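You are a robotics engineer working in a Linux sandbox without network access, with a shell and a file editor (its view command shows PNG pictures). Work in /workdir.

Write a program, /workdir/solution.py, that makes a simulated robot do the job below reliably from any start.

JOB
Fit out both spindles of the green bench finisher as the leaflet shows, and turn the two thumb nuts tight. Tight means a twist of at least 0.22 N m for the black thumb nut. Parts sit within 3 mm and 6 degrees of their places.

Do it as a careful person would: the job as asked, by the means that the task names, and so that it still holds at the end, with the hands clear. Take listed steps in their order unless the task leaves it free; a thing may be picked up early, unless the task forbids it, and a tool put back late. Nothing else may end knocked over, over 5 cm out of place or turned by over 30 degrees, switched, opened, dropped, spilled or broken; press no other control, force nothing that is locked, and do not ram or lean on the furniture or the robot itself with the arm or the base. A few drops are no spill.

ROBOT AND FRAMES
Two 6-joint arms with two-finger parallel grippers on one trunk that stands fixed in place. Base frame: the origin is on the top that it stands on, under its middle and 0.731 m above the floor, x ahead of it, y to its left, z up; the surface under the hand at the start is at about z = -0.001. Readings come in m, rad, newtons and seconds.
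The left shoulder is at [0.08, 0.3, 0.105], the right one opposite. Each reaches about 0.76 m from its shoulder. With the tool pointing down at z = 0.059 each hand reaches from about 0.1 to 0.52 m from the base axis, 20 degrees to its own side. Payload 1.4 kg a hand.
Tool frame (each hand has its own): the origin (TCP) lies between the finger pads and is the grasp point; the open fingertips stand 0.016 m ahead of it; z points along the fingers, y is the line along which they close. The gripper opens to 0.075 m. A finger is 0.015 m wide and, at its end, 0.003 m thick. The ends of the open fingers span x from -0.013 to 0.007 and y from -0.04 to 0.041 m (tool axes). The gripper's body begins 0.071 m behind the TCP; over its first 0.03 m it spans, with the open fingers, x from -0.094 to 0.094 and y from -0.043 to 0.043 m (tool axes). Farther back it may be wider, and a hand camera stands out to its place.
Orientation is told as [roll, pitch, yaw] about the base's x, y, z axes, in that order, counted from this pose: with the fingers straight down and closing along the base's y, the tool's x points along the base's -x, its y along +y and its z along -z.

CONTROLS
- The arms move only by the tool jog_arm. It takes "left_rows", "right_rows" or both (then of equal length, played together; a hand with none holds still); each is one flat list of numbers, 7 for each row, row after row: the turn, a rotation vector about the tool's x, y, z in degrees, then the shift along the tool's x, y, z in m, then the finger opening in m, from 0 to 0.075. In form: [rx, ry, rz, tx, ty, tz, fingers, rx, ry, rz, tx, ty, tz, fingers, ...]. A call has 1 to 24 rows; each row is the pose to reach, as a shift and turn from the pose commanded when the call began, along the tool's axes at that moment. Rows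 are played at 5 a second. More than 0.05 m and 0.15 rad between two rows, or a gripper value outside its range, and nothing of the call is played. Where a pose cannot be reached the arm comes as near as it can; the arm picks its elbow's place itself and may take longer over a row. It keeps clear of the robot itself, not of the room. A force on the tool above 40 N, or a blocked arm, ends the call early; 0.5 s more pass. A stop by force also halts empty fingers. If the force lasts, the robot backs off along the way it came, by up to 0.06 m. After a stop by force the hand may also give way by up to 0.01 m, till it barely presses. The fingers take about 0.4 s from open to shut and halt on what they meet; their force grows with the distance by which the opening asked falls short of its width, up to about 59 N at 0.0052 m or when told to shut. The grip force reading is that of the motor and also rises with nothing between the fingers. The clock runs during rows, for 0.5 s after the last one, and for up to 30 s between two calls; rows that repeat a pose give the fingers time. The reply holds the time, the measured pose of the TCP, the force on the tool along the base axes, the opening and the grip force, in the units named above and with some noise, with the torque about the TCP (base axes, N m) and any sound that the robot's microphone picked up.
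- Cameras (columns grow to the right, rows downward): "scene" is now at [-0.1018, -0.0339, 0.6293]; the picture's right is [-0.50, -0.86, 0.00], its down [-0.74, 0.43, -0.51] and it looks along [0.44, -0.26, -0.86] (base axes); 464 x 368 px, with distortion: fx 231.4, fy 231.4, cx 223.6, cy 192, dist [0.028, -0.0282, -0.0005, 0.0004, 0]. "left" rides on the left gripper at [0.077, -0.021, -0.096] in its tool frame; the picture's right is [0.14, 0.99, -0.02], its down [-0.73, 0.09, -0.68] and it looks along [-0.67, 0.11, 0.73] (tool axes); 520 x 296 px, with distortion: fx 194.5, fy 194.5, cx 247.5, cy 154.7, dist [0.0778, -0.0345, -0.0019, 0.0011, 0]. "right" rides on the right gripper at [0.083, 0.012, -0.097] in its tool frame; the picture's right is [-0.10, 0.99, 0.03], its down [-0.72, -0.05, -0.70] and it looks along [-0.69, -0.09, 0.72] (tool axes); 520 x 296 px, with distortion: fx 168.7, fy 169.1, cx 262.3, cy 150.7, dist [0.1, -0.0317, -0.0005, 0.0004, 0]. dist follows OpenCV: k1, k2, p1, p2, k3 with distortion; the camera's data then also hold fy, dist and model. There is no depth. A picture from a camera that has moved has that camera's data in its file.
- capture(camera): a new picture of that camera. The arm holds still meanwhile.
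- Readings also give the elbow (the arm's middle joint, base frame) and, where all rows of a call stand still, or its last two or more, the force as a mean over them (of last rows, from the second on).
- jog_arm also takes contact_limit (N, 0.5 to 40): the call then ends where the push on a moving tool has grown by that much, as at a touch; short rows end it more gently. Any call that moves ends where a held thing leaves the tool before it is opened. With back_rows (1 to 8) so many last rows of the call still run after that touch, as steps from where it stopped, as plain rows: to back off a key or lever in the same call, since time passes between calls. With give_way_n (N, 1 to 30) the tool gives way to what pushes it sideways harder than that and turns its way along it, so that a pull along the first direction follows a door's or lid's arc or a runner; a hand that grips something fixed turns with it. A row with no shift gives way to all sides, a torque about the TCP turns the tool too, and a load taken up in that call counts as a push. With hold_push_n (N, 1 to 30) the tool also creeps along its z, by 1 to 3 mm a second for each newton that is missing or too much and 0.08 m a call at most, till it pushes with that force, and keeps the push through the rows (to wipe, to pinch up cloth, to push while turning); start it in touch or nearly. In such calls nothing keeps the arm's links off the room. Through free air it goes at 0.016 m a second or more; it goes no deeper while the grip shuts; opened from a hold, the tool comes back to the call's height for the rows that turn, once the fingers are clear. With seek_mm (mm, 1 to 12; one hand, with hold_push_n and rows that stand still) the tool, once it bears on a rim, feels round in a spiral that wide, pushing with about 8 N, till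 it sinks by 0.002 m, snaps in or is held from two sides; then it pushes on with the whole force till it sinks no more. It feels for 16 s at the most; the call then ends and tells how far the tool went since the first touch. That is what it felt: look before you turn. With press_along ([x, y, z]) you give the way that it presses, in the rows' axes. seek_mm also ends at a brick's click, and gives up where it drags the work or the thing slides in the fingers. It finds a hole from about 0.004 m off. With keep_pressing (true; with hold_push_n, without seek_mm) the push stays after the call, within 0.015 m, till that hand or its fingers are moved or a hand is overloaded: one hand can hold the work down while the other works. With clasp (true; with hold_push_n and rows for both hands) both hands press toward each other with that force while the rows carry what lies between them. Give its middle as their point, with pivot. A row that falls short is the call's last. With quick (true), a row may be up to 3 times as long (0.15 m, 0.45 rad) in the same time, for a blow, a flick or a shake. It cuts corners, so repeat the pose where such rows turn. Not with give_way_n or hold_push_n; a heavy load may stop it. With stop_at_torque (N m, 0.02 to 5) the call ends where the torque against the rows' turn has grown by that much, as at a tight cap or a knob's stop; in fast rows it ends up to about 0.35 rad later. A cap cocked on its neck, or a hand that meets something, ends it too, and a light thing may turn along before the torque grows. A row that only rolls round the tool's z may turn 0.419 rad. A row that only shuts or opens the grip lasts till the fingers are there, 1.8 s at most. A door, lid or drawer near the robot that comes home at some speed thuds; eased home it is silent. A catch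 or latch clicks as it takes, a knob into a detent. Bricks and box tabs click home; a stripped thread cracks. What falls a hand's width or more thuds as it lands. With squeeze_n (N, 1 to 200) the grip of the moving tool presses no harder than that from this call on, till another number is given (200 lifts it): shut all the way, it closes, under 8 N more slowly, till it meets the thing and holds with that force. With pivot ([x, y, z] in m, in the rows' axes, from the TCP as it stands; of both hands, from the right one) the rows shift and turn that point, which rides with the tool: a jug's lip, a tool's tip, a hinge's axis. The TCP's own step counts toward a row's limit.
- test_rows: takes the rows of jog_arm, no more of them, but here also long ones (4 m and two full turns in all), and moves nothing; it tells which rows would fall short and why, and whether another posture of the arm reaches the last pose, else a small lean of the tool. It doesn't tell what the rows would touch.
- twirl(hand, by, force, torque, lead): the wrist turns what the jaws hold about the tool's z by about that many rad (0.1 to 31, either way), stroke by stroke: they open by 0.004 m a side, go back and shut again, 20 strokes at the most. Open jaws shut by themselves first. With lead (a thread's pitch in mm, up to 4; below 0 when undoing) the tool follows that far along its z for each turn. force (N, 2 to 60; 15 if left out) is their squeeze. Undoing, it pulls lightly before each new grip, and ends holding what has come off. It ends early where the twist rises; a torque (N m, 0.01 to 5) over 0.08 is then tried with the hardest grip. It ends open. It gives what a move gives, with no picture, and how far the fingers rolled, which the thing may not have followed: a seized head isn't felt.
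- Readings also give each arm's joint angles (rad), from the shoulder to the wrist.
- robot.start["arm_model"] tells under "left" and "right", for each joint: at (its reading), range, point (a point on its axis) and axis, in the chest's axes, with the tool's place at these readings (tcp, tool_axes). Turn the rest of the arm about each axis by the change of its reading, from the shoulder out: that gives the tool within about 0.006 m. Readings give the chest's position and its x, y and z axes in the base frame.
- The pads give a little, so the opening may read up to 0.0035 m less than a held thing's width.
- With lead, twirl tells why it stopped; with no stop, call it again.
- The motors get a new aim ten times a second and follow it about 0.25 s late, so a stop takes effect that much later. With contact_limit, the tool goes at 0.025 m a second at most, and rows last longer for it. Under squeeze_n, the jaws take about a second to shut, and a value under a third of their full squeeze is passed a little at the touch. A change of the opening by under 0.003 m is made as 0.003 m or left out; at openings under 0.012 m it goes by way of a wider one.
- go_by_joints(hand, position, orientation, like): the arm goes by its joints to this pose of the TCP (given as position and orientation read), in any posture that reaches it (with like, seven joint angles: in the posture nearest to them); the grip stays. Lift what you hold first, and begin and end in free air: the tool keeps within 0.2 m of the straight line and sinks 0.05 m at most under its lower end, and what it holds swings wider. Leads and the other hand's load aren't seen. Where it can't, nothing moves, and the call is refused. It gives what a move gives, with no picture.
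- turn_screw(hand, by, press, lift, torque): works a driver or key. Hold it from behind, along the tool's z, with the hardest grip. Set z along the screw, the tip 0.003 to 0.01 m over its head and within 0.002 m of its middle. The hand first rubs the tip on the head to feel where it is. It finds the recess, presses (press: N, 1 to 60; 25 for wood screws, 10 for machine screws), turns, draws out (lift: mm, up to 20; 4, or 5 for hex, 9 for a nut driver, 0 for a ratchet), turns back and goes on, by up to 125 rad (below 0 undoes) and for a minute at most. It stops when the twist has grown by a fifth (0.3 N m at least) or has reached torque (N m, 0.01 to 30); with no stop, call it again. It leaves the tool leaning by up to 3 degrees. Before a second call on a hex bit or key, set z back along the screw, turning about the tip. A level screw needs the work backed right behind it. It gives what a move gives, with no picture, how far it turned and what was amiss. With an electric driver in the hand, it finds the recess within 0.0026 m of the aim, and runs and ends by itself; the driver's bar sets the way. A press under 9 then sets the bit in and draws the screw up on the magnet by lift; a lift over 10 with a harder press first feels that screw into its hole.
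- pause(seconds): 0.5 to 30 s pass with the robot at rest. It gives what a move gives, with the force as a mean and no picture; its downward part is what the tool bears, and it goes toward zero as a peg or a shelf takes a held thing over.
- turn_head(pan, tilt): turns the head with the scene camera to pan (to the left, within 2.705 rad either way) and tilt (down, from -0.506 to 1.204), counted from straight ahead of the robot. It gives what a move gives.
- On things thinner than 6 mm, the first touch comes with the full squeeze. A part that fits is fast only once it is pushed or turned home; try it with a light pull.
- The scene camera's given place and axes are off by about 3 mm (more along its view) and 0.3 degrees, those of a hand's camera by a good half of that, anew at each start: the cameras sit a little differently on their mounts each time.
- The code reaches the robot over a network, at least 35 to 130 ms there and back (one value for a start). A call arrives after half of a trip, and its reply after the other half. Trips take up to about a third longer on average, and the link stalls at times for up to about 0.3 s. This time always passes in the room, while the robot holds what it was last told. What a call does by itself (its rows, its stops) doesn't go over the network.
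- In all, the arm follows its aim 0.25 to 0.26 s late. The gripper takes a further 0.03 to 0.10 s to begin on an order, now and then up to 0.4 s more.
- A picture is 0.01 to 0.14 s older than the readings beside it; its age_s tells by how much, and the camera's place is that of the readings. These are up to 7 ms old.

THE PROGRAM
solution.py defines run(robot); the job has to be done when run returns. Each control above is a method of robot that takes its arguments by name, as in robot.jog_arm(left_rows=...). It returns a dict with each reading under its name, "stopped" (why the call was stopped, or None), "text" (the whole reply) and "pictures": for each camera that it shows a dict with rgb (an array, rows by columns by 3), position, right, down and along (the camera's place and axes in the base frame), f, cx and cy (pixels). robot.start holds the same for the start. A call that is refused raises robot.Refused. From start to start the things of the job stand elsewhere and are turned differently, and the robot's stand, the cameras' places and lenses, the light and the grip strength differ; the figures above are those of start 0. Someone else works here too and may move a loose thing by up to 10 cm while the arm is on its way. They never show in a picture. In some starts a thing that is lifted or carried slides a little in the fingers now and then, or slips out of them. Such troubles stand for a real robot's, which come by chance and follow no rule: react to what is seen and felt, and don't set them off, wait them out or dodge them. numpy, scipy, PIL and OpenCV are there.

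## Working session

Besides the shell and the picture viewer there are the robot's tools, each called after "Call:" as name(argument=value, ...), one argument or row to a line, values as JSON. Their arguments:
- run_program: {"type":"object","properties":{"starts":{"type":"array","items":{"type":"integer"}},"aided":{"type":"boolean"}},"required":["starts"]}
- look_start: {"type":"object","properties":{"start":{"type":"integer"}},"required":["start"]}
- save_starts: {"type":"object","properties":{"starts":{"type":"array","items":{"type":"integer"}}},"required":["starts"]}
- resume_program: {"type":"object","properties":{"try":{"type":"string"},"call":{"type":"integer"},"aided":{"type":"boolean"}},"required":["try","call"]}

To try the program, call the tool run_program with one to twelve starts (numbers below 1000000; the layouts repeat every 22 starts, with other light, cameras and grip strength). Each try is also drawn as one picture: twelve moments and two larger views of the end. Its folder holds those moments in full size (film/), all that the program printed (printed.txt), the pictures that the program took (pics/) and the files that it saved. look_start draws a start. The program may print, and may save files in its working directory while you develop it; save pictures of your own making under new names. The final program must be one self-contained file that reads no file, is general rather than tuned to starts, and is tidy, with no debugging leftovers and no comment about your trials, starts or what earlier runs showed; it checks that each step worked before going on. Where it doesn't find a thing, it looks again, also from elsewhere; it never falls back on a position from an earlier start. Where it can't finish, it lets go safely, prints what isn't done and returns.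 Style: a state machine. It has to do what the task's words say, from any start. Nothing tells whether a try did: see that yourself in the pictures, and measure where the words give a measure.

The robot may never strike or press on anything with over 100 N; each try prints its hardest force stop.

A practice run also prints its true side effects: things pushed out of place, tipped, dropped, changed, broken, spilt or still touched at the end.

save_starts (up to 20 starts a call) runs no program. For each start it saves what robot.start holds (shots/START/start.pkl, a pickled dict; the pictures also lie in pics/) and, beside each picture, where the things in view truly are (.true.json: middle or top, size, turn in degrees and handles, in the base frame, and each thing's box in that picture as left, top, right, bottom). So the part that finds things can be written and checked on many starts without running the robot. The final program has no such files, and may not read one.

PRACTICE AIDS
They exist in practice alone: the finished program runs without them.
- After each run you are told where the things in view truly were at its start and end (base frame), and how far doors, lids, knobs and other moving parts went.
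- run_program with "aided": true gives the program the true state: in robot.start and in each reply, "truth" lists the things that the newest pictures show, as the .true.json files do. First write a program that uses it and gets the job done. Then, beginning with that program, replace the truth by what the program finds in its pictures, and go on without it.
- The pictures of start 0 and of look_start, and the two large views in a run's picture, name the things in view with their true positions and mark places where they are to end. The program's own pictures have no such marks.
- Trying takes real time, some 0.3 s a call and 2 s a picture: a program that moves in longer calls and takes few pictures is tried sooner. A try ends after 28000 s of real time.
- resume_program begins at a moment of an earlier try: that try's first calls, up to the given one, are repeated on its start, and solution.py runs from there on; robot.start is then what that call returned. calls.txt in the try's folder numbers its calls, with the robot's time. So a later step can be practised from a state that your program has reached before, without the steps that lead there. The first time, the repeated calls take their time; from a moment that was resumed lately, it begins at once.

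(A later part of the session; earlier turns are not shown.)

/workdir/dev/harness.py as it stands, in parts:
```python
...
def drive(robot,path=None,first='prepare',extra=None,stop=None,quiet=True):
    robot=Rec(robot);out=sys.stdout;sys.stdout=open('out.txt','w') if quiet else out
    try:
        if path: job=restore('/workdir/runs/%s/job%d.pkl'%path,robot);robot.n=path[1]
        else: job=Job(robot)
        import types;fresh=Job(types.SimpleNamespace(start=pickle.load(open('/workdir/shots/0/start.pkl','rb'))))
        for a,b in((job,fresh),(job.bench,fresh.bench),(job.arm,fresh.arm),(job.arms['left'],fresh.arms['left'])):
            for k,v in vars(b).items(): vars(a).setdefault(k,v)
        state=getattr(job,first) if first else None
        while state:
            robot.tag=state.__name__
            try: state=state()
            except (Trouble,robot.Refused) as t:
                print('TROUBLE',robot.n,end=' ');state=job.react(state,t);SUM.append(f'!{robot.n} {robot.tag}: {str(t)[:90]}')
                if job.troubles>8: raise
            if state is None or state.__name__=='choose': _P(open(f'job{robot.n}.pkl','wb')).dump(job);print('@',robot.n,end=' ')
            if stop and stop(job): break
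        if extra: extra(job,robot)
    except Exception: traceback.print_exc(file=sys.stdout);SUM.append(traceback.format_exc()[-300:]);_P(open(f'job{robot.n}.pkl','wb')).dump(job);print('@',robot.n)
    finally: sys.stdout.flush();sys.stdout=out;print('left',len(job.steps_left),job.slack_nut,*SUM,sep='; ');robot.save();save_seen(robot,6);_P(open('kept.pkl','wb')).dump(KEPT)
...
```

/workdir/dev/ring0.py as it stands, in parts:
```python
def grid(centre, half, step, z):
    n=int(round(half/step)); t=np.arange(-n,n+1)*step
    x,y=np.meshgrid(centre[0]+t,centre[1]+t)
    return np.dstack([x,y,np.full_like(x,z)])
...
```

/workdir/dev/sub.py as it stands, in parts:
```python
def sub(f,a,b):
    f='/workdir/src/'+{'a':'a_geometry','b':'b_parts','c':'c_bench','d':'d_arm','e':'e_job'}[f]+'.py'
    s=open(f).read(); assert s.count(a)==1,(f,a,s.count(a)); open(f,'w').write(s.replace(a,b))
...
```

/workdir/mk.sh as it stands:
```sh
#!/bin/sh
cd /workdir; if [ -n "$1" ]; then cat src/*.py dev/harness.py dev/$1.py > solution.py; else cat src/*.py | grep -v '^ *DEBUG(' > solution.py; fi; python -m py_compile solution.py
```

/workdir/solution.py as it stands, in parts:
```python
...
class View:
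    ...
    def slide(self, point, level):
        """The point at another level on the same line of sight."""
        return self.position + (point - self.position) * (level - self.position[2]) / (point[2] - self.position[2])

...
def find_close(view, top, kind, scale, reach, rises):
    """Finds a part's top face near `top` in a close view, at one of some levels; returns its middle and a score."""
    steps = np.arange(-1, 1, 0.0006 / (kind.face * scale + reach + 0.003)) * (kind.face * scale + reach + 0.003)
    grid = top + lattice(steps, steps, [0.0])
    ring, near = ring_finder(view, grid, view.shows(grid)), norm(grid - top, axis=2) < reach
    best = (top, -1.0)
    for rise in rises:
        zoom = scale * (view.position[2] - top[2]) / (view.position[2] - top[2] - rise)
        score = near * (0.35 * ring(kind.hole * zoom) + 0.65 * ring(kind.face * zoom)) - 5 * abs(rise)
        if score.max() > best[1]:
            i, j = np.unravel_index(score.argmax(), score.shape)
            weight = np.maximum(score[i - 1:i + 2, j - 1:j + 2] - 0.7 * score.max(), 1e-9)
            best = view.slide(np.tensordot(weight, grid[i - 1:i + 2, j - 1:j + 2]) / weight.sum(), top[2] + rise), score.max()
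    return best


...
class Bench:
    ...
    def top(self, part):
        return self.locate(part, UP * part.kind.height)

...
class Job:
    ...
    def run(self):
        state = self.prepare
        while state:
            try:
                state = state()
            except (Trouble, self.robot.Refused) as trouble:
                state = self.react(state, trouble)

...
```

```bash
cd /workdir && cat dev/sub.py; cat src/a_geometry.py
```

```text
def sub(f,a,b):
    f='/workdir/src/'+{'a':'a_geometry','b':'b_parts','c':'c_bench','d':'d_arm','e':'e_job'}[f]+'.py'
    s=open(f).read(); assert s.count(a)==1,(f,a,s.count(a)); open(f,'w').write(s.replace(a,b))
def between(f,a,b,new):
    f='/workdir/src/'+{'a':'a_geometry','b':'b_parts','c':'c_bench','d':'d_arm','e':'e_job'}[f]+'.py'
    s=open(f).read(); i=s.index(a); j=s.index(b,i+1) if b else len(s); open(f,'w').write(s[:i]+new+s[j:])
"""Fits out both spindles of the bench finisher as its leaflet shows and turns the thumb nuts tight."""
import contextlib
import itertools
import re
from collections import Counter, defaultdict, namedtuple

import cv2
import numpy as np
from scipy import ndimage
from scipy.spatial.transform import Rotation

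# ---------------------------------------------------------------- geometry

DOWN = np.diag([-1.0, 1.0, -1.0])
UP = np.array([0.0, 0.0, 1.0])
norm = np.linalg.norm


def rot(axis, angle):
    """Rotation matrices about a base axis (0, 1, 2), for one angle or many."""
    c, s = np.cos(angle), np.sin(angle)
    i, j = (axis + 1) % 3, (axis + 2) % 3
    m = np.zeros(np.shape(angle) + (3, 3))
    m[..., axis, axis] = 1.0
    m[..., i, i], m[..., j, j], m[..., i, j], m[..., j, i] = c, c, -s, s
    return m


def euler(angles):
    return rot(2, angles[..., 2]) @ rot(1, angles[..., 1]) @ rot(0, angles[..., 0])


def rotvec(m):
    return Rotation.from_matrix(m).as_rotvec()


def apply(m, v):
    return np.einsum("...ij,...j->...i", m, v)


def unit(v):
    return v / np.maximum(norm(v, axis=-1, keepdims=True), 1e-12)


def wrap(angle):
    return (angle + np.pi) % (2 * np.pi) - np.pi


def spokes(count):
    """Level unit vectors, evenly spread round the compass."""
    return rot(2, np.arange(count) * 2 * np.pi / count)[..., 0]


def lattice(*axes):
    return np.stack(np.meshgrid(*axes, indexing="ij"), axis=-1).squeeze()


def resample(rows, known, wanted):
    return np.column_stack([np.interp(wanted, known, column) for column in rows.T])


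def attitude(heading, lean):
    """Tool axes with level jaws; the fingers lean by `lean` toward `heading`."""
    return rot(2, heading) @ rot(1, -np.asarray(lean)) @ DOWN


def read_pose(reply, hand):
    return np.array(reply[hand + "_position"], float), euler(np.array(reply[hand + "_orientation"], float)) @ DOWN


class Box(namedtuple("Box", "middle axes half")):
    def distance(self, points):
        beyond = np.abs((points - self.middle) @ self.axes) - self.half
        return norm(np.maximum(beyond, 0), axis=-1) + np.minimum(beyond.max(axis=-1), 0)

    def cloud(self):
        return self.middle + (lattice(*[np.linspace(-1, 1, 12)] * 3).reshape(-1, 3) * self.half) @ self.axes.T


class Post(namedtuple("Post", "top radius")):
    def distance(self, points):
        aside = np.hypot(points[..., 0] - self.top[0], points[..., 1] - self.top[1]) - self.radius
        above = points[..., 2] - self.top[2]
        return np.hypot(np.maximum(aside, 0), np.maximum(above, 0)) + np.minimum(np.maximum(aside, above), 0)


# ---------------------------------------------------------------- the arm's shape and kinematics

def finger_cloud():
    """Points on the skin of one finger, in tool axes, with its pad at y = 0."""
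    depth = [-0.065, -0.05, -0.037, -0.02, 0.0, 0.015]
    back = [-0.095, -0.095, -0.06, -0.042, -0.021, -0.005]
    thick = [0.034, 0.034, 0.024, 0.016, 0.007, 0.003]
    points = []
    for z in np.linspace(-0.065, 0.015, 11):
        far = np.interp(z, depth, back)
        for x in np.linspace(far, 0.008, int((0.008 - far) / 0.012) + 2):
            points += [(x, 0.0, z), (x, np.interp(z, depth, thick), z)]
    return np.array(points)


FINGER = finger_cloud()
PALM = lattice(np.linspace(-0.095, 0.01, 9), np.linspace(-0.045, 0.045, 8), [-0.06, -0.078, -0.095]).reshape(-1, 3)


def gripper_clouds(opening):
    finger = FINGER + [0, opening / 2, 0]
    return [finger, finger * [1, -1, 1], PALM]


class Chain:
    """Kinematics of one arm as its motors read it. Its angles: azimuth, three pitches, wrist yaw and roll."""

    def __init__(self, start, hand):
        moving = [0, 1, 3, 4, 5, 6]
        model = start["arm_model"][hand]
        chest = np.array(start["chest position"])
        point = np.array(model["point"])[moving] + chest
        axis = np.array(model["axis"])[moving]
        tcp = np.array(model["tcp"]) + chest
        tool = Rotation.from_matrix(np.array(model["tool_axes"]).T).as_matrix()
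        plane = rot(2, np.arctan2(-axis[1, 0], axis[1, 1]))
        wrist = point[5] + axis[5] * ((point[4] - point[5]) @ axis[5])
        self.base = np.array([point[0, 0], point[0, 1], point[1, 2]])
        self.offset = (point[1] - self.base) @ plane[:, 0]
        self.links = norm(np.diff([point[1], point[2], point[3], wrist], axis=0), axis=1)
        self.hand = tool.T @ (tcp - wrist)
        q = self.inverse(tcp, tool)
        pitched = plane @ rot(1, q[1] + q[2] + q[3])
        sign = np.sign(np.sum(axis * [UP, plane[:, 1], plane[:, 1], plane[:, 1], pitched[:, 0], tool[:, 2]], axis=1))
        ends = q + sign * (np.array(model["range"])[moving].T - np.array(model["at"])[moving])
        self.low, self.high = ends.min(axis=0), ends.max(axis=0)

    def skeleton(self, q):
        """Shoulder, elbow, wrist pitch, wrist yaw and TCP points, and the tool's axes."""
        turn = rot(2, q[..., 0])
        points = [self.base + turn[..., 0] * self.offset]
        for k in range(3):
            turn = turn @ rot(1, q[..., k + 1])
            points.append(points[-1] + turn[..., 2] * self.links[k])
        turn = turn @ rot(0, q[..., 4]) @ rot(2, q[..., 5])
        points.append(points[-1] + turn @ self.hand)
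        return np.stack(points, axis=-2), turn

    def forward(self, q):
        points, turn = self.skeleton(q)
        return points[..., 4, :], turn

    def inverse(self, position, turn):
        """Elbow-up angles for tool poses; NaN where the arm is too short."""
        wrist = position - turn @ self.hand - self.base
        azimuth = np.arctan2(wrist[..., 1], wrist[..., 0])
        local = rot(2, -azimuth) @ turn
        pitch = np.arctan2(local[..., 0, 2], local[..., 2, 2]) % (2 * np.pi)
        yaw = -np.arcsin(np.clip(local[..., 1, 2], -1, 1))
        roll = np.arctan2(local[..., 1, 0], local[..., 1, 1])
        upper, fore, neck = self.links
        out = np.hypot(wrist[..., 0], wrist[..., 1]) - self.offset - neck * np.sin(pitch)
        high = wrist[..., 2] - neck * np.cos(pitch)
        cosine = (out ** 2 + high ** 2 - upper ** 2 - fore ** 2) / (2 * upper * fore)
        elbow = np.arccos(np.where(np.abs(cosine) <= 1, cosine, np.nan))
        shoulder = np.arctan2(out, high) - np.arctan2(fore * np.sin(elbow), upper + fore * np.cos(elbow))
        return np.stack([azimuth, shoulder, elbow, pitch - shoulder - elbow, yaw, roll], axis=-1)

    def posture(self, polar):
        """Angles for the TCP's azimuth, distance and height from the arm's foot, and its heading, lean and roll."""
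        azimuth, distance, height, heading, lean, roll = np.moveaxis(np.asarray(polar, float), -1, 0)
        position = self.base * [1, 1, 0] + apply(rot(2, azimuth), np.stack([distance, 0 * distance, height], axis=-1))
        return self.inverse(position, euler(np.stack([roll, -lean, azimuth + heading], axis=-1)) @ DOWN)

    def polar(self, q):
        position, turn = self.forward(q)
        x, y = (position - self.base)[:2]
        roll, pitch, heading = Rotation.from_matrix(rot(2, -np.arctan2(y, x)) @ turn @ DOWN).as_euler("xyz")
        return np.array([np.arctan2(y, x), np.hypot(x, y), position[2], heading, -pitch, roll])

    def slack(self, q):
        """The least distance of the joints from their stops; negative where out of reach."""
        return np.nan_to_num(np.minimum(q - self.low, self.high - q).min(axis=-1), nan=-9.0)


class Rig:
    """An arm with the fitted errors of its readings: where its tool and its camera truly are."""

    # Expected sizes of: joint offsets, sag under weight, backlash, gain, and the poses of base, tool and camera.
    SPREAD = np.array([[0.02, 0.02, 0.04, 0.05, 0.04, 0.04], [1e-6, 0.04, 0.06, 0.08, 0.06, 1e-6],
                       [0.003] + [0.001] * 5, [0.006] * 6, [0.01, 0.004, 0.006, 0.006, 0.02, 0.006],
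                       [0.002] * 3 + [0.004] * 3, [0.0008] * 3 + [0.003] * 3])

    def __init__(self, start, hand):
        self.chain = Chain(start, hand)
        view = View(hand, start["pictures"][hand])
        position, turn = read_pose(start, hand)
        self.eye, self.eye_axes = turn.T @ (view.position - position), turn.T @ view.axes
        self.errors = np.zeros_like(self.SPREAD)

    def pose(self, q, sense=0.0, errors=None):
        """The true pose of the TCP for read angles; `sense` is the way each joint last moved."""
        offset, sag, backlash, gain, base, tool, _ = np.moveaxis(self.errors if errors is None else errors, -2, 0)
        points, _ = self.chain.skeleton(q)
        lever = ((2 * points[..., 3:4, :] + points[..., 4:, :]) / 3 - points) @ rot(2, q[..., 0])
        lever = lever[..., [0, 0, 1, 2, 3, 3], [0, 0, 0, 0, 1, 1]]
        middle = (self.chain.low + self.chain.high) / 2
        position, turn = self.chain.forward(q + offset + sag * lever + backlash * sense + gain * (q - middle))
        tilt = euler(base[..., 3:])
        position = apply(tilt, position + apply(turn, tool[..., :3]) - self.chain.base)
        return position + self.chain.base + base[..., :3], tilt @ turn @ euler(tool[..., 3:])

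    def angles(self, position, turn):
        """The read angles at which the TCP truly has this pose."""
        aim, aim_turn = position, turn
        for _ in range(4):
            got, got_turn = self.pose(self.chain.inverse(aim, aim_turn))
            aim, aim_turn = aim + position - got, turn @ np.swapaxes(got_turn, -1, -2) @ aim_turn
        return self.chain.inverse(aim, aim_turn)

    def state(self, view, sense):
        turn = view.axes @ self.eye_axes.T
        return np.array([self.chain.inverse(view.position - turn @ self.eye, turn), sense])

    def camera(self, state, errors):
        position, turn = self.pose(state[..., 0, :], state[..., 1, :], errors)
        mount = errors[..., -1, :]
        return position + apply(turn, self.eye + mount[..., :3]), turn @ euler(mount[..., 3:]) @ self.eye_axes


class Mast:
    """The scene camera with the fitted error of its mount."""

    SPREAD = np.array([0.003, 0.003, 0.006, 0.005, 0.005, 0.005])

    def __init__(self):
        self.errors = np.zeros(6)

    @staticmethod
    def state(view, _):
        return np.vstack([view.axes, view.position])

    @staticmethod
    def camera(state, errors):
        axes = state[..., :3, :]
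        return state[..., 3, :] + apply(axes, errors[..., :3]), axes @ euler(errors[..., 3:])


# ---------------------------------------------------------------- pictures

class View:
    """One picture with its camera's lens and place."""

    def __init__(self, camera, picture):
        self.camera = camera
        self.rgb = np.asarray(picture["rgb"])
        self.focal = np.array([picture["f"], picture.get("fy", picture["f"])])
        self.centre = np.array([picture["cx"], picture["cy"]]) - 0.5
        self.dist = np.array(picture.get("dist", np.zeros(5)), float)
        self.axes = Rotation.from_matrix(np.column_stack([picture[k] for k in ("right", "down", "along")])).as_matrix()
        self.position = np.array(picture["position"], float)
        self.state = self.table_tone = None
        self.free = np.ones(self.rgb.shape[:2], np.uint8)
        corner = norm(np.maximum(self.centre, self.rgb.shape[1::-1] - self.centre) / self.focal)
        radii = np.linspace(0, 4, 400)
        bent = self._bend(np.column_stack([radii, 0 * radii]))[:, 0]
        self.widest = radii[np.argmax((bent > 1.3 * corner) | (np.gradient(bent, radii) < 0.3) | (radii > 3.9))]

    def _bend(self, xy):
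        k1, k2, p1, p2, k3 = self.dist
        x, y = xy[..., 0], xy[..., 1]
        r2 = x * x + y * y
        gain = 1 + r2 * (k1 + r2 * (k2 + r2 * k3))
        return np.stack([x * gain + 2 * p1 * x * y + p2 * (r2 + 2 * x * x),
                         y * gain + p1 * (r2 + 2 * y * y) + 2 * p2 * x * y], axis=-1)

    def project(self, points):
        """Pixels of points in the base frame; far outside the picture for points out of sight."""
        local = (points - self.position) @ self.axes
        xy = local[..., :2] / np.maximum(local[..., 2:], 1e-4)
        hidden = np.sum(xy * xy, axis=-1, keepdims=True) > self.widest ** 2
        return np.where(hidden, -1e4, self._bend(np.where(hidden, 0, xy)) * self.focal + self.centre)

    def slide(self, point, level):
        """The point at another level on the same line of sight."""
        return self.position + (point - self.position) * (level - self.position[2]) / (point[2] - self.position[2])

    def grain(self, point):
        """The length that a pixel spans at a point."""
        return max((point - self.position) @ self.axes[:, 2], 0.02) / self.focal[0]

    def cover(self, cloud):
        """Marks what a convex body hides."""
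        pixels = self.project(cloud).reshape(-1, 2)
        pixels = pixels[pixels[:, 0] > -5e3].astype(np.int32)
        if len(pixels) > 2:
            cv2.fillConvexPoly(self.free, cv2.convexHull(pixels), 0)

    def _read(self, image, points, **how):
        pixels = self.project(points).astype(np.float32)
        rows = pixels.reshape(-1, pixels.shape[-2] if pixels.ndim > 1 else 1, 2)
        return cv2.remap(image, rows, None, **how).reshape(pixels.shape[:-1] + image.shape[2:])

    def shows(self, points):
        return self._read(self.free, points, interpolation=cv2.INTER_NEAREST) > 0

    def sample(self, points):
        """The picture's colours at points in the base frame."""
        return self._read(self.rgb, points, interpolation=cv2.INTER_CUBIC,
                          borderMode=cv2.BORDER_REPLICATE).astype(np.float32)
```

```bash
cd /workdir && python - <<'EOF'
exec(open('dev/sub.py').read())
sub('b','''            i, j = np.unravel_index(score.argmax(), score.shape)
            weight = np.maximum(score[i - 1:i + 2, j - 1:j + 2] - 0.7 * score.max(), 1e-9)
            best = view.slide(np.tensordot(weight, grid[i - 1:i + 2, j - 1:j + 2]) / weight.sum(), top[2] + rise), score.max()
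''','''            peak = tuple(slice(max(k - 1, 0), k + 2) for k in np.unravel_index(score.argmax(), score.shape))
            weight = np.maximum(score[peak] - 0.7 * score.max(), 1e-9)
            best = view.slide(np.tensordot(weight, grid[peak]) / weight.sum(), top[2] + rise), score.max()
''')
sub('e','except (Trouble, self.robot.Refused) as trouble:','except (Trouble, ValueError, self.robot.Refused) as trouble:')
EOF
sed -i 's/except (Trouble,robot.Refused) as t:/except (Trouble,ValueError,robot.Refused) as t:\n                if isinstance(t,ValueError): traceback.print_exc(file=sys.stdout)/' dev/harness.py
./mk.sh; wc solution.py; python -m pyflakes solution.py 2>&1 | head; awk '{ if (length($0)>125) c++ } END {print c}' solution.py
```

```text
 1755 10468 90555 solution.py
python3.13: No module named pyflakes
4
```

Call:
run_program(
  starts=[2200,2201,2202,2203,2204,2205,2206,2207,2208,2209,2210],
)

```text
start 2200: the program ran to its end; ended at 1529 s after 879 calls; force stops 0; side effects: none; picture: runs/029_start2200/film.png
truly, at the start (base frame, m): steel flange middle [0.498, -0.37, 0.004], turned 95.0 degrees; red sanding drum middle [0.245, -0.323, 0.015], turned 104.0 degrees; blue spacer middle [0.192, -0.134, 0.007], turned -72.0 degrees; yellow sanding drum middle [0.089, -0.099, 0.013], turned -36.0 degrees; blue spacer middle [0.146, 0.035, 0.007], turned 27.0 degrees; brass burnishing disc middle [0.363, -0.06, 0.007], turned 92.0 degrees; steel flange middle [0.452, 0.06, 0.004], turned -140.0 degrees; steel flange middle [0.32, 0.051, 0.004], turned 81.0 degrees; black round brush middle [0.293, -0.204, 0.017], turned -32.0 degrees; white felt mop middle [0.508, -0.001, 0.009], turned -24.0 degrees; blue spacer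 middle [0.508, -0.546, 0.007], turned 109.0 degrees; brown round brush middle [0.263, -0.504, 0.017], turned -115.0 degrees; steel flange middle [0.483, -0.429, 0.004], turned 96.0 degrees; black thumb nut middle [0.226, -0.015, 0.008], turned -64.0 degrees; black thumb nut middle [0.393, -0.458, 0.008], turned 162.0 degrees; pink buckle strap middle [0.438, 0.248, 0.032], turned 4.0 degrees
truly, at the end (base frame, m): red sanding drum middle [0.391, -0.197, 0.081], turned 128.0 degrees; blue spacer middle [0.391, -0.198, 0.103], turned 36.0 degrees; yellow sanding drum middle [0.391, -0.198, 0.124], turned 91.0 degrees; blue spacer middle [0.402, -0.336, 0.127], turned -58.0 degrees; brass burnishing disc middle [0.391, -0.197, 0.16], turned -129.0 degrees; steel flange middle [0.401, -0.336, 0.174], turned 83.0 degrees; steel flange middle [0.402, -0.337, 0.06], turned 12.0 degrees; black round brush middle [0.402, -0.336, 0.083], turned -53.0 degrees; white felt mop middle [0.402, -0.336, 0.11], turned -25.0 degrees; blue spacer middle [0.391, -0.197, 0.145], turned 110.0 degrees; brown round brush middle [0.402, -0.336, 0.151], turned -68.0 degrees; steel flange middle [0.391, -0.198, 0.173], turned 95.0 degrees; black thumb nut middle [0.402, -0.337, 0.187], turned -81.0 degrees; black thumb nut middle [0.391, -0.198, 0.186], turned -120.0 degrees; right black outsole middle [0.262, 0.334, 0.019], turned 1.0 degrees; right cork midsole middle [0.279, 0.228, 0.006], turned 4.0 degrees
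Trouble in pick: the right arm was stopped in row 6 (right hand): the held thing left the tool; the commanded pose is now the measured one
Trouble in pick: the right arm was stopped in row 6 (right hand): the held thing left the tool; the commanded pose is now the measured one
Both spindles are fitted out and both thumb nuts are tight.

start 2201: the program ran to its end; ended at 1517 s after 837 calls; force stops 1, the hardest at 40 N; side effects: none; picture: runs/029_start2201/film.png
truly, at the start (base frame, m): steel flange middle [0.277, -0.009, -0.005], turned -19.0 degrees; red sanding drum middle [0.281, -0.443, 0.006], turned 119.0 degrees; blue spacer middle [0.28, 0.107, -0.002], turned 28.0 degrees; yellow sanding drum middle [0.222, -0.092, 0.004], turned -156.0 degrees; blue spacer middle [0.271, -0.152, -0.002], turned -49.0 degrees; brass burnishing disc middle [0.48, -0.381, -0.002], turned 25.0 degrees; steel flange middle [0.543, 0.044, -0.005], turned -10.0 degrees; black round brush middle [0.409, -0.004, 0.008], turned -161.0 degrees; white felt mop middle [0.396, 0.122, 0.0], turned -50.0 degrees; blue spacer middle [0.143, 0.098, -0.002], turned -37.0 degrees; brown round brush middle [0.269, -0.345, 0.008], turned -83.0 degrees; steel flange middle [0.463, -0.27, -0.005], turned 132.0 degrees; black thumb nut middle [0.149, -0.287, -0.001], turned -4.0 degrees; black thumb nut middle [0.449, -0.079, -0.001], turned -122.0 degrees; pink buckle strap middle [0.424, 0.295, 0.019], turned 5.0 degrees; pink heel cup middle [0.413, 0.371, 0.014], turned 5.0 degrees
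truly, at the end (base frame, m): red sanding drum middle [0.38, -0.151, 0.07], turned 76.0 degrees; blue spacer middle [0.381, -0.15, 0.133], turned -136.0 degrees; yellow sanding drum middle [0.38, -0.151, 0.113], turned 168.0 degrees; blue spacer middle [0.393, -0.287, 0.115], turned -74.0 degrees; brass burnishing disc middle [0.38, -0.151, 0.148], turned -69.0 degrees; steel flange middle [0.38, -0.151, 0.16], turned -75.0 degrees; steel flange middle [0.393, -0.288, 0.161], turned -22.0 degrees; black round brush middle [0.392, -0.287, 0.072], turned -71.0 degrees; white felt mop middle [0.393, -0.287, 0.099], turned -107.0 degrees; blue spacer middle [0.381, -0.151, 0.093], turned 144.0 degrees; brown round brush middle [0.393, -0.287, 0.14], turned -52.0 degrees; black thumb nut middle [0.381, -0.151, 0.174], turned 26.0 degrees; black thumb nut middle [0.392, -0.287, 0.175], turned 45.0 degrees; right black outsole middle [0.257, 0.373, 0.009], turned 5.0 degrees; right cork midsole middle [0.265, 0.275, -0.002], turned 5.0 degrees; pink heel cup middle [0.413, 0.371, 0.014], turned 5.0 degrees
Both spindles are fitted out and both thumb nuts are tight.

start 2202: the program ran to its end; ended at 1602 s after 890 calls; force stops 0; side effects: none; picture: runs/029_start2202/film.png
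truly, at the start (base frame, m): steel flange middle [0.231, -0.221, 0.004], turned 104.0 degrees; red sanding drum middle [0.202, -0.052, 0.015], turned -54.0 degrees; blue spacer middle [0.463, 0.099, 0.007], turned 80.0 degrees; yellow sanding drum middle [0.321, -0.034, 0.013], turned -79.0 degrees; blue spacer middle [0.155, -0.509, 0.007], turned -125.0 degrees; brass burnishing disc middle [0.389, 0.027, 0.007], turned 48.0 degrees; steel flange middle [0.426, -0.185, 0.004], turned 173.0 degrees; steel flange middle [0.117, -0.448, 0.004], turned -61.0 degrees; black round brush middle [0.18, -0.275, 0.017], turned -55.0 degrees; white felt mop middle [0.213, 0.074, 0.009], turned 163.0 degrees; blue spacer middle [0.456, -0.47, 0.007], turned -129.0 degrees; brown round brush middle [0.348, -0.377, 0.017], turned 66.0 degrees; black thumb nut middle [0.092, -0.152, 0.008], turned 62.0 degrees; black thumb nut middle [0.305, 0.016, 0.008], turned -171.0 degrees; pink buckle strap middle [0.382, 0.307, 0.032], turned 4.0 degrees; pink flower strap middle [0.39, 0.211, 0.026], turned 4.0 degrees
truly, at the end (base frame, m): steel flange middle [0.336, -0.139, 0.172], turned -122.0 degrees; red sanding drum middle [0.337, -0.139, 0.081], turned -9.0 degrees; blue spacer middle [0.347, -0.277, 0.126], turned 67.0 degrees; yellow sanding drum middle [0.337, -0.138, 0.124], turned -42.0 degrees; blue spacer middle [0.337, -0.139, 0.103], turned -36.0 degrees; brass burnishing disc middle [0.337, -0.138, 0.16], turned 145.0 degrees; steel flange middle [0.347, -0.277, 0.173], turned 94.0 degrees; black round brush middle [0.347, -0.277, 0.083], turned 0.0 degrees; white felt mop middle [0.347, -0.278, 0.11], turned 67.0 degrees; blue spacer middle [0.337, -0.139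, 0.145], turned -120.0 degrees; brown round brush middle [0.347, -0.277, 0.151], turned -25.0 degrees; black thumb nut middle [0.337, -0.139, 0.186], turned -96.0 degrees; black thumb nut middle [0.348, -0.277, 0.187], turned 132.0 degrees; right black outsole middle [0.224, 0.403, 0.018], turned 8.0 degrees; right cork midsole middle [0.261, 0.284, 0.006], turned 28.0 degrees; pink buckle strap middle [0.382, 0.307, 0.032], turned 4.0 degrees
Trouble in pick: the spacer is not in the fingers
Both spindles are fitted out and both thumb nuts are tight.

start 2203: the program ran to its end; ended at 1500 s after 803 calls; force stops 0; side effects: none; picture: runs/029_start2203/film.png
truly, at the start (base frame, m): steel flange middle [0.542, -0.074, -0.002], turned 123.0 degrees; red sanding drum middle [0.296, -0.157, 0.01], turned -130.0 degrees; blue spacer middle [0.174, -0.243, 0.001], turned -34.0 degrees; yellow sanding drum middle [0.32, -0.27, 0.008], turned 36.0 degrees; blue spacer middle [0.403, 0.002, 0.001], turned -178.0 degrees; brass burnishing disc middle [0.381, -0.091, 0.001], turned -158.0 degrees; steel flange middle [0.486, -0.187, -0.002], turned 46.0 degrees; steel flange middle [0.251, -0.211, -0.002], turned -163.0 degrees; black round brush middle [0.292, -0.435, 0.012], turned 50.0 degrees; white felt mop middle [0.279, -0.605, 0.004], turned -50.0 degrees; blue spacer middle [0.518, -0.5, 0.001], turned -63.0 degrees; brown round brush middle [0.379, -0.596, 0.012], turned -104.0 degrees; steel flange middle [0.511, -0.613, -0.002], turned -77.0 degrees; black thumb nut middle [0.181, -0.095, 0.003], turned 74.0 degrees; black thumb nut middle [0.142, -0.428, 0.003], turned -58.0 degrees; pink heel cup middle [0.432, 0.249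, 0.018], turned 5.0 degrees
truly, at the end (base frame, m): steel flange middle [0.414, -0.423, 0.183], turned -107.0 degrees; red sanding drum middle [0.4, -0.271, 0.082], turned 5.0 degrees; blue spacer middle [0.401, -0.271, 0.106], turned 11.0 degrees; yellow sanding drum middle [0.401, -0.271, 0.129], turned 9.0 degrees; blue spacer middle [0.413, -0.422, 0.132], turned 117.0 degrees; brass burnishing disc middle [0.401, -0.272, 0.168], turned -82.0 degrees; black round brush middle [0.414, -0.423, 0.084], turned 55.0 degrees; white felt mop middle [0.414, -0.423, 0.113], turned -12.0 degrees; blue spacer middle [0.401, -0.272, 0.152], turned -162.0 degrees; brown round brush middle [0.414, -0.423, 0.158], turned -81.0 degrees; steel flange middle [0.401, -0.271, 0.182], turned -17.0 degrees; black thumb nut middle [0.401, -0.271, 0.196], turned -150.0 degrees; black thumb nut middle [0.414, -0.423, 0.197], turned 59.0 degrees; right black outsole middle [0.24, 0.24, 0.01], turned 19.0 degrees; pink heel cup middle [0.432, 0.249, 0.018], turned 5.0 degrees; right cork midsole middle [0.285, 0.147, 0.0], turned 5.0 degrees
Trouble in pick: the black brush is not where it was
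Trouble in pick: the black brush is not where it was
Both spindles are fitted out and both thumb nuts are tight.

start 2204: the program ran to its end; ended at 1580 s after 942 calls; force stops 0; side effects: none; picture: runs/029_start2204/film.png
truly, at the start (base frame, m): steel flange middle [0.181, -0.233, 0.002], turned -155.0 degrees; red sanding drum middle [0.384, -0.101, 0.013], turned 71.0 degrees; blue spacer middle [0.593, -0.027, 0.005], turned -51.0 degrees; yellow sanding drum middle [0.392, -0.011, 0.011], turned 73.0 degrees; blue spacer middle [0.294, -0.061, 0.005], turned -165.0 degrees; brass burnishing disc middle [0.523, -0.032, 0.005], turned -166.0 degrees; steel flange middle [0.474, -0.106, 0.002], turned -78.0 degrees; steel flange middle [0.284, -0.595, 0.002], turned 86.0 degrees; black round brush middle [0.438, -0.53, 0.014], turned 60.0 degrees; white felt mop middle [0.136, -0.56, 0.007], turned 48.0 degrees; blue spacer middle [0.63, -0.576, 0.005], turned 180.0 degrees; brown round brush middle [0.226, -0.344, 0.014], turned -71.0 degrees; steel flange middle [0.22, -0.459, 0.002], turned -115.0 degrees; black thumb nut middle [0.273, -0.166, 0.006], turned 96.0 degrees; black thumb nut middle [0.389, -0.61, 0.006], turned -160.0 degrees; pink heel cup middle [0.48, 0.296, 0.024], turned 1.0 degrees
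truly, at the end (base frame, m): red sanding drum middle [0.413, -0.234, 0.077], turned 52.0 degrees; blue spacer middle [0.416, -0.37, 0.121], turned 40.0 degrees; yellow sanding drum middle [0.413, -0.234, 0.119], turned -87.0 degrees; blue spacer middle [0.413, -0.234, 0.099], turned 161.0 degrees; brass burnishing disc middle [0.414, -0.234, 0.154], turned -180.0 degrees; steel flange middle [0.415, -0.37, 0.167], turned -79.0 degrees; black round brush middle [0.416, -0.37, 0.079], turned 82.0 degrees; white felt mop middle [0.415, -0.37, 0.105], turned 119.0 degrees; blue spacer middle [0.414, -0.235, 0.139], turned 89.0 degrees; brown round brush middle [0.416, -0.37, 0.145], turned -91.0 degrees; steel flange middle [0.413, -0.234, 0.166], turned -74.0 degrees; black thumb nut middle [0.414, -0.234, 0.179], turned -173.0 degrees; black thumb nut middle [0.416, -0.37, 0.18], turned -5.0 degrees; right black outsole middle [0.285, 0.305, 0.015], turned -5.0 degrees; right cork midsole middle [0.327, 0.199, 0.004], turned 1.0 degrees; pink heel cup middle [0.48, 0.296, 0.024], turned 1.0 degrees
Trouble in pick: the spacer is not in the fingers
Trouble in carry: the right arm was stopped in row 7 (right hand): the held thing left the tool; the commanded pose is now the measured one
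Both spindles are fitted out and both thumb nuts are tight.

start 2205: the program ran to its end; ended at 1497 s after 834 calls; force stops 0; side effects: none; picture: runs/029_start2205/film.png
truly, at the start (base frame, m): steel flange middle [0.204, -0.492, 0.004], turned -22.0 degrees; red sanding drum middle [0.076, -0.462, 0.015], turned 143.0 degrees; blue spacer middle [0.159, -0.614, 0.007], turned 35.0 degrees; yellow sanding drum middle [0.275, -0.207, 0.013], turned 172.0 degrees; blue spacer middle [0.158, -0.166, 0.007], turned -173.0 degrees; brass burnishing disc middle [0.162, -0.302, 0.007], turned 136.0 degrees; steel flange middle [0.439, -0.254, 0.004], turned 28.0 degrees; steel flange middle [0.384, -0.136, 0.004], turned 112.0 degrees; white felt mop middle [0.452, -0.059, 0.009], turned 166.0 degrees; blue spacer middle [0.086, -0.138, 0.007], turned 4.0 degrees; brown round brush middle [0.286, -0.666, 0.018], turned 89.0 degrees; steel flange middle [0.419, -0.578, 0.004], turned 173.0 degrees; black thumb nut middle [0.434, -0.366, 0.008], turned -56.0 degrees; black thumb nut middle [0.257, -0.078, 0.008], turned 113.0 degrees; pink heel cup middle [0.448, 0.207, 0.026], turned -2.0 degrees; right black outsole middle [0.283, 0.231, 0.017], turned -5.0 degrees
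truly, at the end (base frame, m): red sanding drum middle [0.356, -0.312, 0.086], turned -27.0 degrees; blue spacer middle [0.356, -0.312, 0.154], turned -1.0 degrees; yellow sanding drum middle [0.356, -0.312, 0.132], turned 147.0 degrees; blue spacer middle [0.357, -0.312, 0.11], turned -137.0 degrees; brass burnishing disc middle [0.356, -0.312, 0.17], turned 61.0 degrees; steel flange middle [0.351, -0.461, 0.185], turned -1.0 degrees; black round brush middle [0.351, -0.461, 0.088], turned 14.0 degrees; white felt mop middle [0.352, -0.461, 0.117], turned 90.0 degrees; blue spacer middle [0.351, -0.461, 0.135], turned 42.0 degrees; brown round brush middle [0.351, -0.461, 0.161], turned 123.0 degrees; steel flange middle [0.356, -0.312, 0.184], turned -175.0 degrees; black thumb nut middle [0.351, -0.461, 0.199], turned 128.0 degrees; black thumb nut middle [0.356, -0.312, 0.198], turned 24.0 degrees; right black outsole middle [0.283, 0.231, 0.017], turned -5.0 degrees; pink heel cup middle [0.448, 0.207, 0.026], turned -2.0 degrees; left black outsole middle [0.306, 0.585, 0.017], turned -2.0 degrees
Both spindles are fitted out and both thumb nuts are tight.

start 2206: the program ran to its end; ended at 1899 s after 1105 calls; force stops 0; side effects: none; picture: runs/029_start2206/film.png
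truly, at the start (base frame, m): steel flange middle [0.481, -0.026, 0.0], turned -97.0 degrees; red sanding drum middle [0.292, -0.13, 0.011], turned -115.0 degrees; blue spacer middle [0.514, 0.081, 0.003], turned -174.0 degrees; yellow sanding drum middle [0.363, -0.079, 0.009], turned 176.0 degrees; blue spacer middle [0.121, -0.012, 0.003], turned 8.0 degrees; brass burnishing disc middle [0.146, -0.316, 0.003], turned -19.0 degrees; steel flange middle [0.469, -0.112, 0.0], turned -50.0 degrees; steel flange middle [0.41, -0.04, 0.0], turned -102.0 degrees; black round brush middle [0.242, -0.224, 0.013], turned 61.0 degrees; white felt mop middle [0.127, -0.158, 0.005], turned 64.0 degrees; blue spacer middle [0.447, -0.45, 0.003], turned 131.0 degrees; brown round brush middle [0.087, -0.439, 0.013], turned -86.0 degrees; steel flange middle [0.47, -0.232, 0.0], turned 54.0 degrees; black thumb nut middle [0.329, 0.016, 0.004], turned -42.0 degrees; black thumb nut middle [0.174, -0.534, 0.004], turned -3.0 degrees; pink buckle strap middle [0.473, 0.265, 0.026], turned 0.0 degrees
truly, at the end (base frame, m): red sanding drum middle [0.392, -0.175, 0.077], turned -136.0 degrees; blue spacer middle [0.391, -0.175, 0.141], turned 99.0 degrees; yellow sanding drum middle [0.391, -0.174, 0.121], turned -139.0 degrees; blue spacer middle [0.392, -0.174, 0.1], turned 170.0 degrees; brass burnishing disc middle [0.392, -0.175, 0.156], turned -21.0 degrees; steel flange middle [0.391, -0.174, 0.169], turned 107.0 degrees; black round brush middle [0.391, -0.314, 0.079], turned 51.0 degrees; white felt mop middle [0.391, -0.314, 0.106], turned -86.0 degrees; blue spacer middle [0.391, -0.315, 0.123], turned 159.0 degrees; brown round brush middle [0.391, -0.314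, 0.147], turned 71.0 degrees; steel flange middle [0.391, -0.314, 0.17], turned -56.0 degrees; black thumb nut middle [0.392, -0.174, 0.183], turned -156.0 degrees; black thumb nut middle [0.09, 0.176, 0.012], turned 71.0 degrees; right black outsole middle [0.335, 0.369, 0.013], turned 18.0 degrees; right cork midsole middle [0.278, 0.259, 0.002], turned -5.0 degrees; pink heel cup middle [0.468, 0.347, 0.021], turned 0.0 degrees
Trouble in pick: the right arm was stopped in row 6 (right hand): the held thing left the tool; the commanded pose is now the measured one
Trouble in pick: the right arm was short of its aim
Trouble in pick: the right arm was stopped in row 6 (right hand): the held thing left the tool; the commanded pose is now the measured one
Trouble in run_nut_down: the thumb nut is not between the fingers
Trouble in recover: row 8 steps farther than a row can; nothing moved
Trouble in pick: the right arm was short of its aim
Trouble in pick: the thumb nut is not where it was
Stopped, as no thumb nut is to be found. Not done: the thumb nut on the right spindle.

start 2207: the program ran to its end; ended at 1398 s after 771 calls; force stops 0; side effects: none; picture: runs/029_start2207/film.png
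truly, at the start (base frame, m): steel flange middle [0.499, -0.017, -0.002], turned -78.0 degrees; red sanding drum middle [0.208, -0.323, 0.008], turned 136.0 degrees; blue spacer middle [0.332, 0.067, 0.0], turned -54.0 degrees; yellow sanding drum middle [0.439, 0.074, 0.006], turned -14.0 degrees; blue spacer middle [0.103, -0.1, 0.0], turned 2.0 degrees; brass burnishing disc middle [0.487, -0.164, 0.001], turned 152.0 degrees; steel flange middle [0.147, -0.534, -0.002], turned -130.0 degrees; steel flange middle [0.251, 0.077, -0.002], turned 52.0 degrees; black round brush middle [0.358, -0.032, 0.01], turned -127.0 degrees; white felt mop middle [0.307, -0.158, 0.003], turned 162.0 degrees; blue spacer middle [0.409, -0.424, 0.0], turned -43.0 degrees; brown round brush middle [0.288, -0.387, 0.01], turned 67.0 degrees; steel flange middle [0.461, -0.419, -0.002], turned 48.0 degrees; black thumb nut middle [0.272, -0.107, 0.002], turned -173.0 degrees; black thumb nut middle [0.462, -0.258, 0.002], turned -165.0 degrees; pink buckle strap middle [0.462, 0.272, 0.025], turned 1.0 degrees
truly, at the end (base frame, m): steel flange middle [0.387, -0.172, 0.159], turned -84.0 degrees; red sanding drum middle [0.386, -0.173, 0.071], turned -151.0 degrees; blue spacer middle [0.387, -0.173, 0.133], turned 145.0 degrees; yellow sanding drum middle [0.386, -0.173, 0.113], turned -166.0 degrees; blue spacer middle [0.387, -0.173, 0.093], turned 107.0 degrees; brass burnishing disc middle [0.386, -0.173, 0.147], turned -169.0 degrees; black round brush middle [0.388, -0.306, 0.073], turned -168.0 degrees; white felt mop middle [0.387, -0.306, 0.099], turned 125.0 degrees; brown round brush middle [0.388, -0.306, 0.139], turned 83.0 degrees; steel flange middle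 [0.388, -0.307, 0.16], turned 58.0 degrees; black thumb nut middle [0.387, -0.173, 0.172], turned -51.0 degrees; black thumb nut middle [0.388, -0.306, 0.173], turned -129.0 degrees; right black outsole middle [0.288, 0.382, 0.011], turned 6.0 degrees; right cork midsole middle [0.302, 0.262, 0.0], turned 1.0 degrees; pink heel cup middle [0.456, 0.357, 0.02], turned 1.0 degrees; pink buckle strap middle [0.462, 0.272, 0.025], turned 1.0 degrees
Trouble in pick: the yellow drum is not where it was
Both spindles are fitted out and both thumb nuts are tight.

start 2208: the program ran to its end; ended at 1538 s after 846 calls; force stops 0; side effects: none; picture: runs/029_start2208/film.png
truly, at the start (base frame, m): steel flange middle [0.302, 0.059, 0.004], turned -124.0 degrees; red sanding drum middle [0.164, -0.286, 0.014], turned 82.0 degrees; yellow sanding drum middle [0.338, 0.142, 0.012], turned -8.0 degrees; blue spacer middle [0.256, 0.051, 0.006], turned 125.0 degrees; brass burnishing disc middle [0.462, 0.035, 0.007], turned -27.0 degrees; steel flange middle [0.564, 0.15, 0.004], turned 141.0 degrees; steel flange middle [0.274, -0.141, 0.004], turned 152.0 degrees; black round brush middle [0.146, -0.123, 0.016], turned -167.0 degrees; white felt mop middle [0.123, 0.159, 0.009], turned -40.0 degrees; blue spacer middle [0.211, -0.364, 0.006], turned 162.0 degrees; brown round brush middle [0.389, -0.348, 0.016], turned 59.0 degrees; steel flange middle [0.247, 0.153, 0.004], turned -70.0 degrees; black thumb nut middle [0.453, -0.072, 0.008], turned -71.0 degrees; black thumb nut middle [0.473, -0.436, 0.008], turned -167.0 degrees; pink flower strap middle [0.475, 0.289, 0.023], turned -2.0 degrees; pink buckle strap middle [0.478,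 0.376, 0.029], turned -2.0 degrees
truly, at the end (base frame, m): steel flange middle [0.379, -0.199, 0.058], turned -164.0 degrees; red sanding drum middle [0.383, -0.063, 0.078], turned -84.0 degrees; blue spacer middle [0.383, -0.064, 0.14], turned -84.0 degrees; yellow sanding drum middle [0.383, -0.064, 0.12], turned -150.0 degrees; blue spacer middle [0.383, -0.064, 0.1], turned 104.0 degrees; brass burnishing disc middle [0.383, -0.064, 0.154], turned -24.0 degrees; steel flange middle [0.378, -0.198, 0.167], turned 99.0 degrees; steel flange middle [0.383, -0.063, 0.058], turned -166.0 degrees; black round brush middle [0.378, -0.198, 0.08], turned -106.0 degrees; white felt mop middle [0.379, -0.198, 0.106], turned 119.0 degrees; blue spacer middle [0.379, -0.198, 0.122], turned -145.0 degrees; brown round brush middle [0.379, -0.198, 0.146], turned 80.0 degrees; steel flange middle [0.383, -0.063, 0.166], turned 145.0 degrees; black thumb nut middle [0.383, -0.064, 0.18], turned -125.0 degrees; black thumb nut middle [0.379, -0.198, 0.18], turned 43.0 degrees; right cork midsole middle [0.318, 0.374, 0.005], turned -2.0 degrees
Both spindles are fitted out and both thumb nuts are tight.

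start 2209: the program ran to its end; ended at 623 s after 374 calls; force stops 0; side effects: none; picture: runs/029_start2209/film.png
truly, at the start (base frame, m): steel flange middle [0.189, -0.186, 0.003], turned -1.0 degrees; red sanding drum middle [0.243, -0.114, 0.013], turned -77.0 degrees; yellow sanding drum middle [0.164, -0.049, 0.011], turned -152.0 degrees; blue spacer middle [0.486, -0.478, 0.005], turned 72.0 degrees; brass burnishing disc middle [0.48, -0.13, 0.006], turned -95.0 degrees; steel flange middle [0.204, -0.456, 0.003], turned -111.0 degrees; steel flange middle [0.254, -0.18, 0.003], turned -151.0 degrees; black round brush middle [0.304, -0.536, 0.015], turned -70.0 degrees; white felt mop middle [0.613, -0.611, 0.008], turned 81.0 degrees; blue spacer middle [0.113, -0.458, 0.005], turned -124.0 degrees; brown round brush middle [0.278, -0.324, 0.015], turned -46.0 degrees; steel flange middle [0.562, -0.042, 0.003], turned -143.0 degrees; black thumb nut middle [0.424, -0.15, 0.007], turned -101.0 degrees; black thumb nut middle [0.461, -0.027, 0.007], turned 109.0 degrees; pink heel cup middle [0.472, 0.266, 0.024], turned 1.0 degrees; pink buckle strap middle [0.478, 0.183, 0.03], turned 1.0 degrees
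truly, at the end (base frame, m): steel flange middle [0.134, -0.256, 0.003], turned 2.0 degrees; red sanding drum middle [0.403, -0.262, 0.076], turned 59.0 degrees; yellow sanding drum middle [0.164, -0.049, 0.011], turned -152.0 degrees; blue spacer middle [0.486, -0.478, 0.005], turned 72.0 degrees; brass burnishing disc middle [0.48, -0.13, 0.006], turned -95.0 degrees; black round brush middle [0.405, -0.395, 0.078], turned -38.0 degrees; white felt mop middle [0.378, -0.546, 0.023], turned 16.0 degrees; brown round brush middle [0.278, -0.324, 0.015], turned -46.0 degrees; steel flange middle [0.562, -0.042, 0.003], turned -143.0 degrees; black thumb nut middle [0.424, -0.15, 0.007], turned -101.0 degrees; black thumb nut middle [0.461, -0.027, 0.007], turned 109.0 degrees; right black outsole middle [0.275, 0.278, 0.017], turned -18.0 degrees; right cork midsole middle [0.318, 0.173, 0.005], turned 1.0 degrees; pink heel cup middle [0.472, 0.266, 0.024], turned 1.0 degrees; pink buckle strap middle [0.478, 0.183, 0.03], turned 1.0 degrees; left black outsole middle [0.312, 0.64, 0.017], turned 1.0 degrees
Trouble in pick: the flange is not in the fingers
Trouble in pick: the mop is not in the fingers
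Trouble in search: no free way for the arm
Stopped, as no mop is to be found. Not done: the mop on the right spindle, the spacer on the left spindle, the spacer on the right spindle, the yellow drum on the left spindle, the brown brush on the right spindle, the spacer on the left spindle, the brass disc on the left spindle, the flange on the left spindle, the flange on the right spindle, the thumb nut on the left spindle, the thumb nut on the right spindle.

start 2210: the program ran to its end; ended at 1595 s after 872 calls; force stops 0; side effects: none; picture: runs/029_start2210/film.png
truly, at the start (base frame, m): red sanding drum middle [0.451, 0.004, 0.01], turned 140.0 degrees; blue spacer middle [0.212, -0.513, 0.002], turned -62.0 degrees; yellow sanding drum middle [0.484, -0.471, 0.008], turned 152.0 degrees; blue spacer middle [0.068, -0.155, 0.002], turned 113.0 degrees; brass burnishing disc middle [0.147, -0.359, 0.002], turned -21.0 degrees; steel flange middle [0.294, -0.187, -0.001], turned 31.0 degrees; steel flange middle [0.255, -0.142, -0.001], turned -15.0 degrees; black round brush middle [0.295, -0.367, 0.012], turned 106.0 degrees; white felt mop middle [0.305, -0.26, 0.004], turned 73.0 degrees; blue spacer middle [0.247, 0.028, 0.002], turned -132.0 degrees; brown round brush middle [0.362, -0.491, 0.012], turned -52.0 degrees; black thumb nut middle [0.634, -0.549, 0.003], turned 108.0 degrees; black thumb nut middle [0.432, -0.11, 0.003], turned 45.0 degrees; pink heel cup middle [0.432, 0.323, 0.019], turned 5.0 degrees; pink buckle strap middle [0.444, 0.243, 0.024], turned 5.0 degrees; right cork midsole middle [0.31, 0.232, 0.0], turned -2.0 degrees
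truly, at the end (base frame, m): red sanding drum middle [0.402, -0.202, 0.076], turned -29.0 degrees; blue spacer middle [0.402, -0.203, 0.098], turned 1.0 degrees; yellow sanding drum middle [0.402, -0.202, 0.119], turned 166.0 degrees; blue spacer middle [0.401, -0.203, 0.14], turned -159.0 degrees; brass burnishing disc middle [0.401, -0.203, 0.155], turned -174.0 degrees; steel flange middle [0.402, -0.203, 0.168], turned 10.0 degrees; black round brush middle [0.414, -0.342, 0.078], turned 124.0 degrees; white felt mop middle [0.414, -0.342, 0.105], turned 65.0 degrees; blue spacer middle [0.414, -0.341, 0.122], turned 160.0 degrees; brown round brush middle [0.414, -0.342, 0.146], turned -30.0 degrees; steel flange middle [0.413, -0.342, 0.169], turned -113.0 degrees; black thumb nut middle [0.414, -0.342, 0.182], turned 20.0 degrees; black thumb nut middle [0.402, -0.203, 0.181], turned -20.0 degrees; right black outsole middle [0.283, 0.332, 0.013], turned 23.0 degrees; right cork midsole middle [0.31, 0.232, 0.0], turned -2.0 degrees; pink heel cup middle [0.432, 0.323, 0.019], turned 5.0 degrees
Trouble in pick: the red drum is not in the fingers
Both spindles are fitted out and both thumb nuts are tight.
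```

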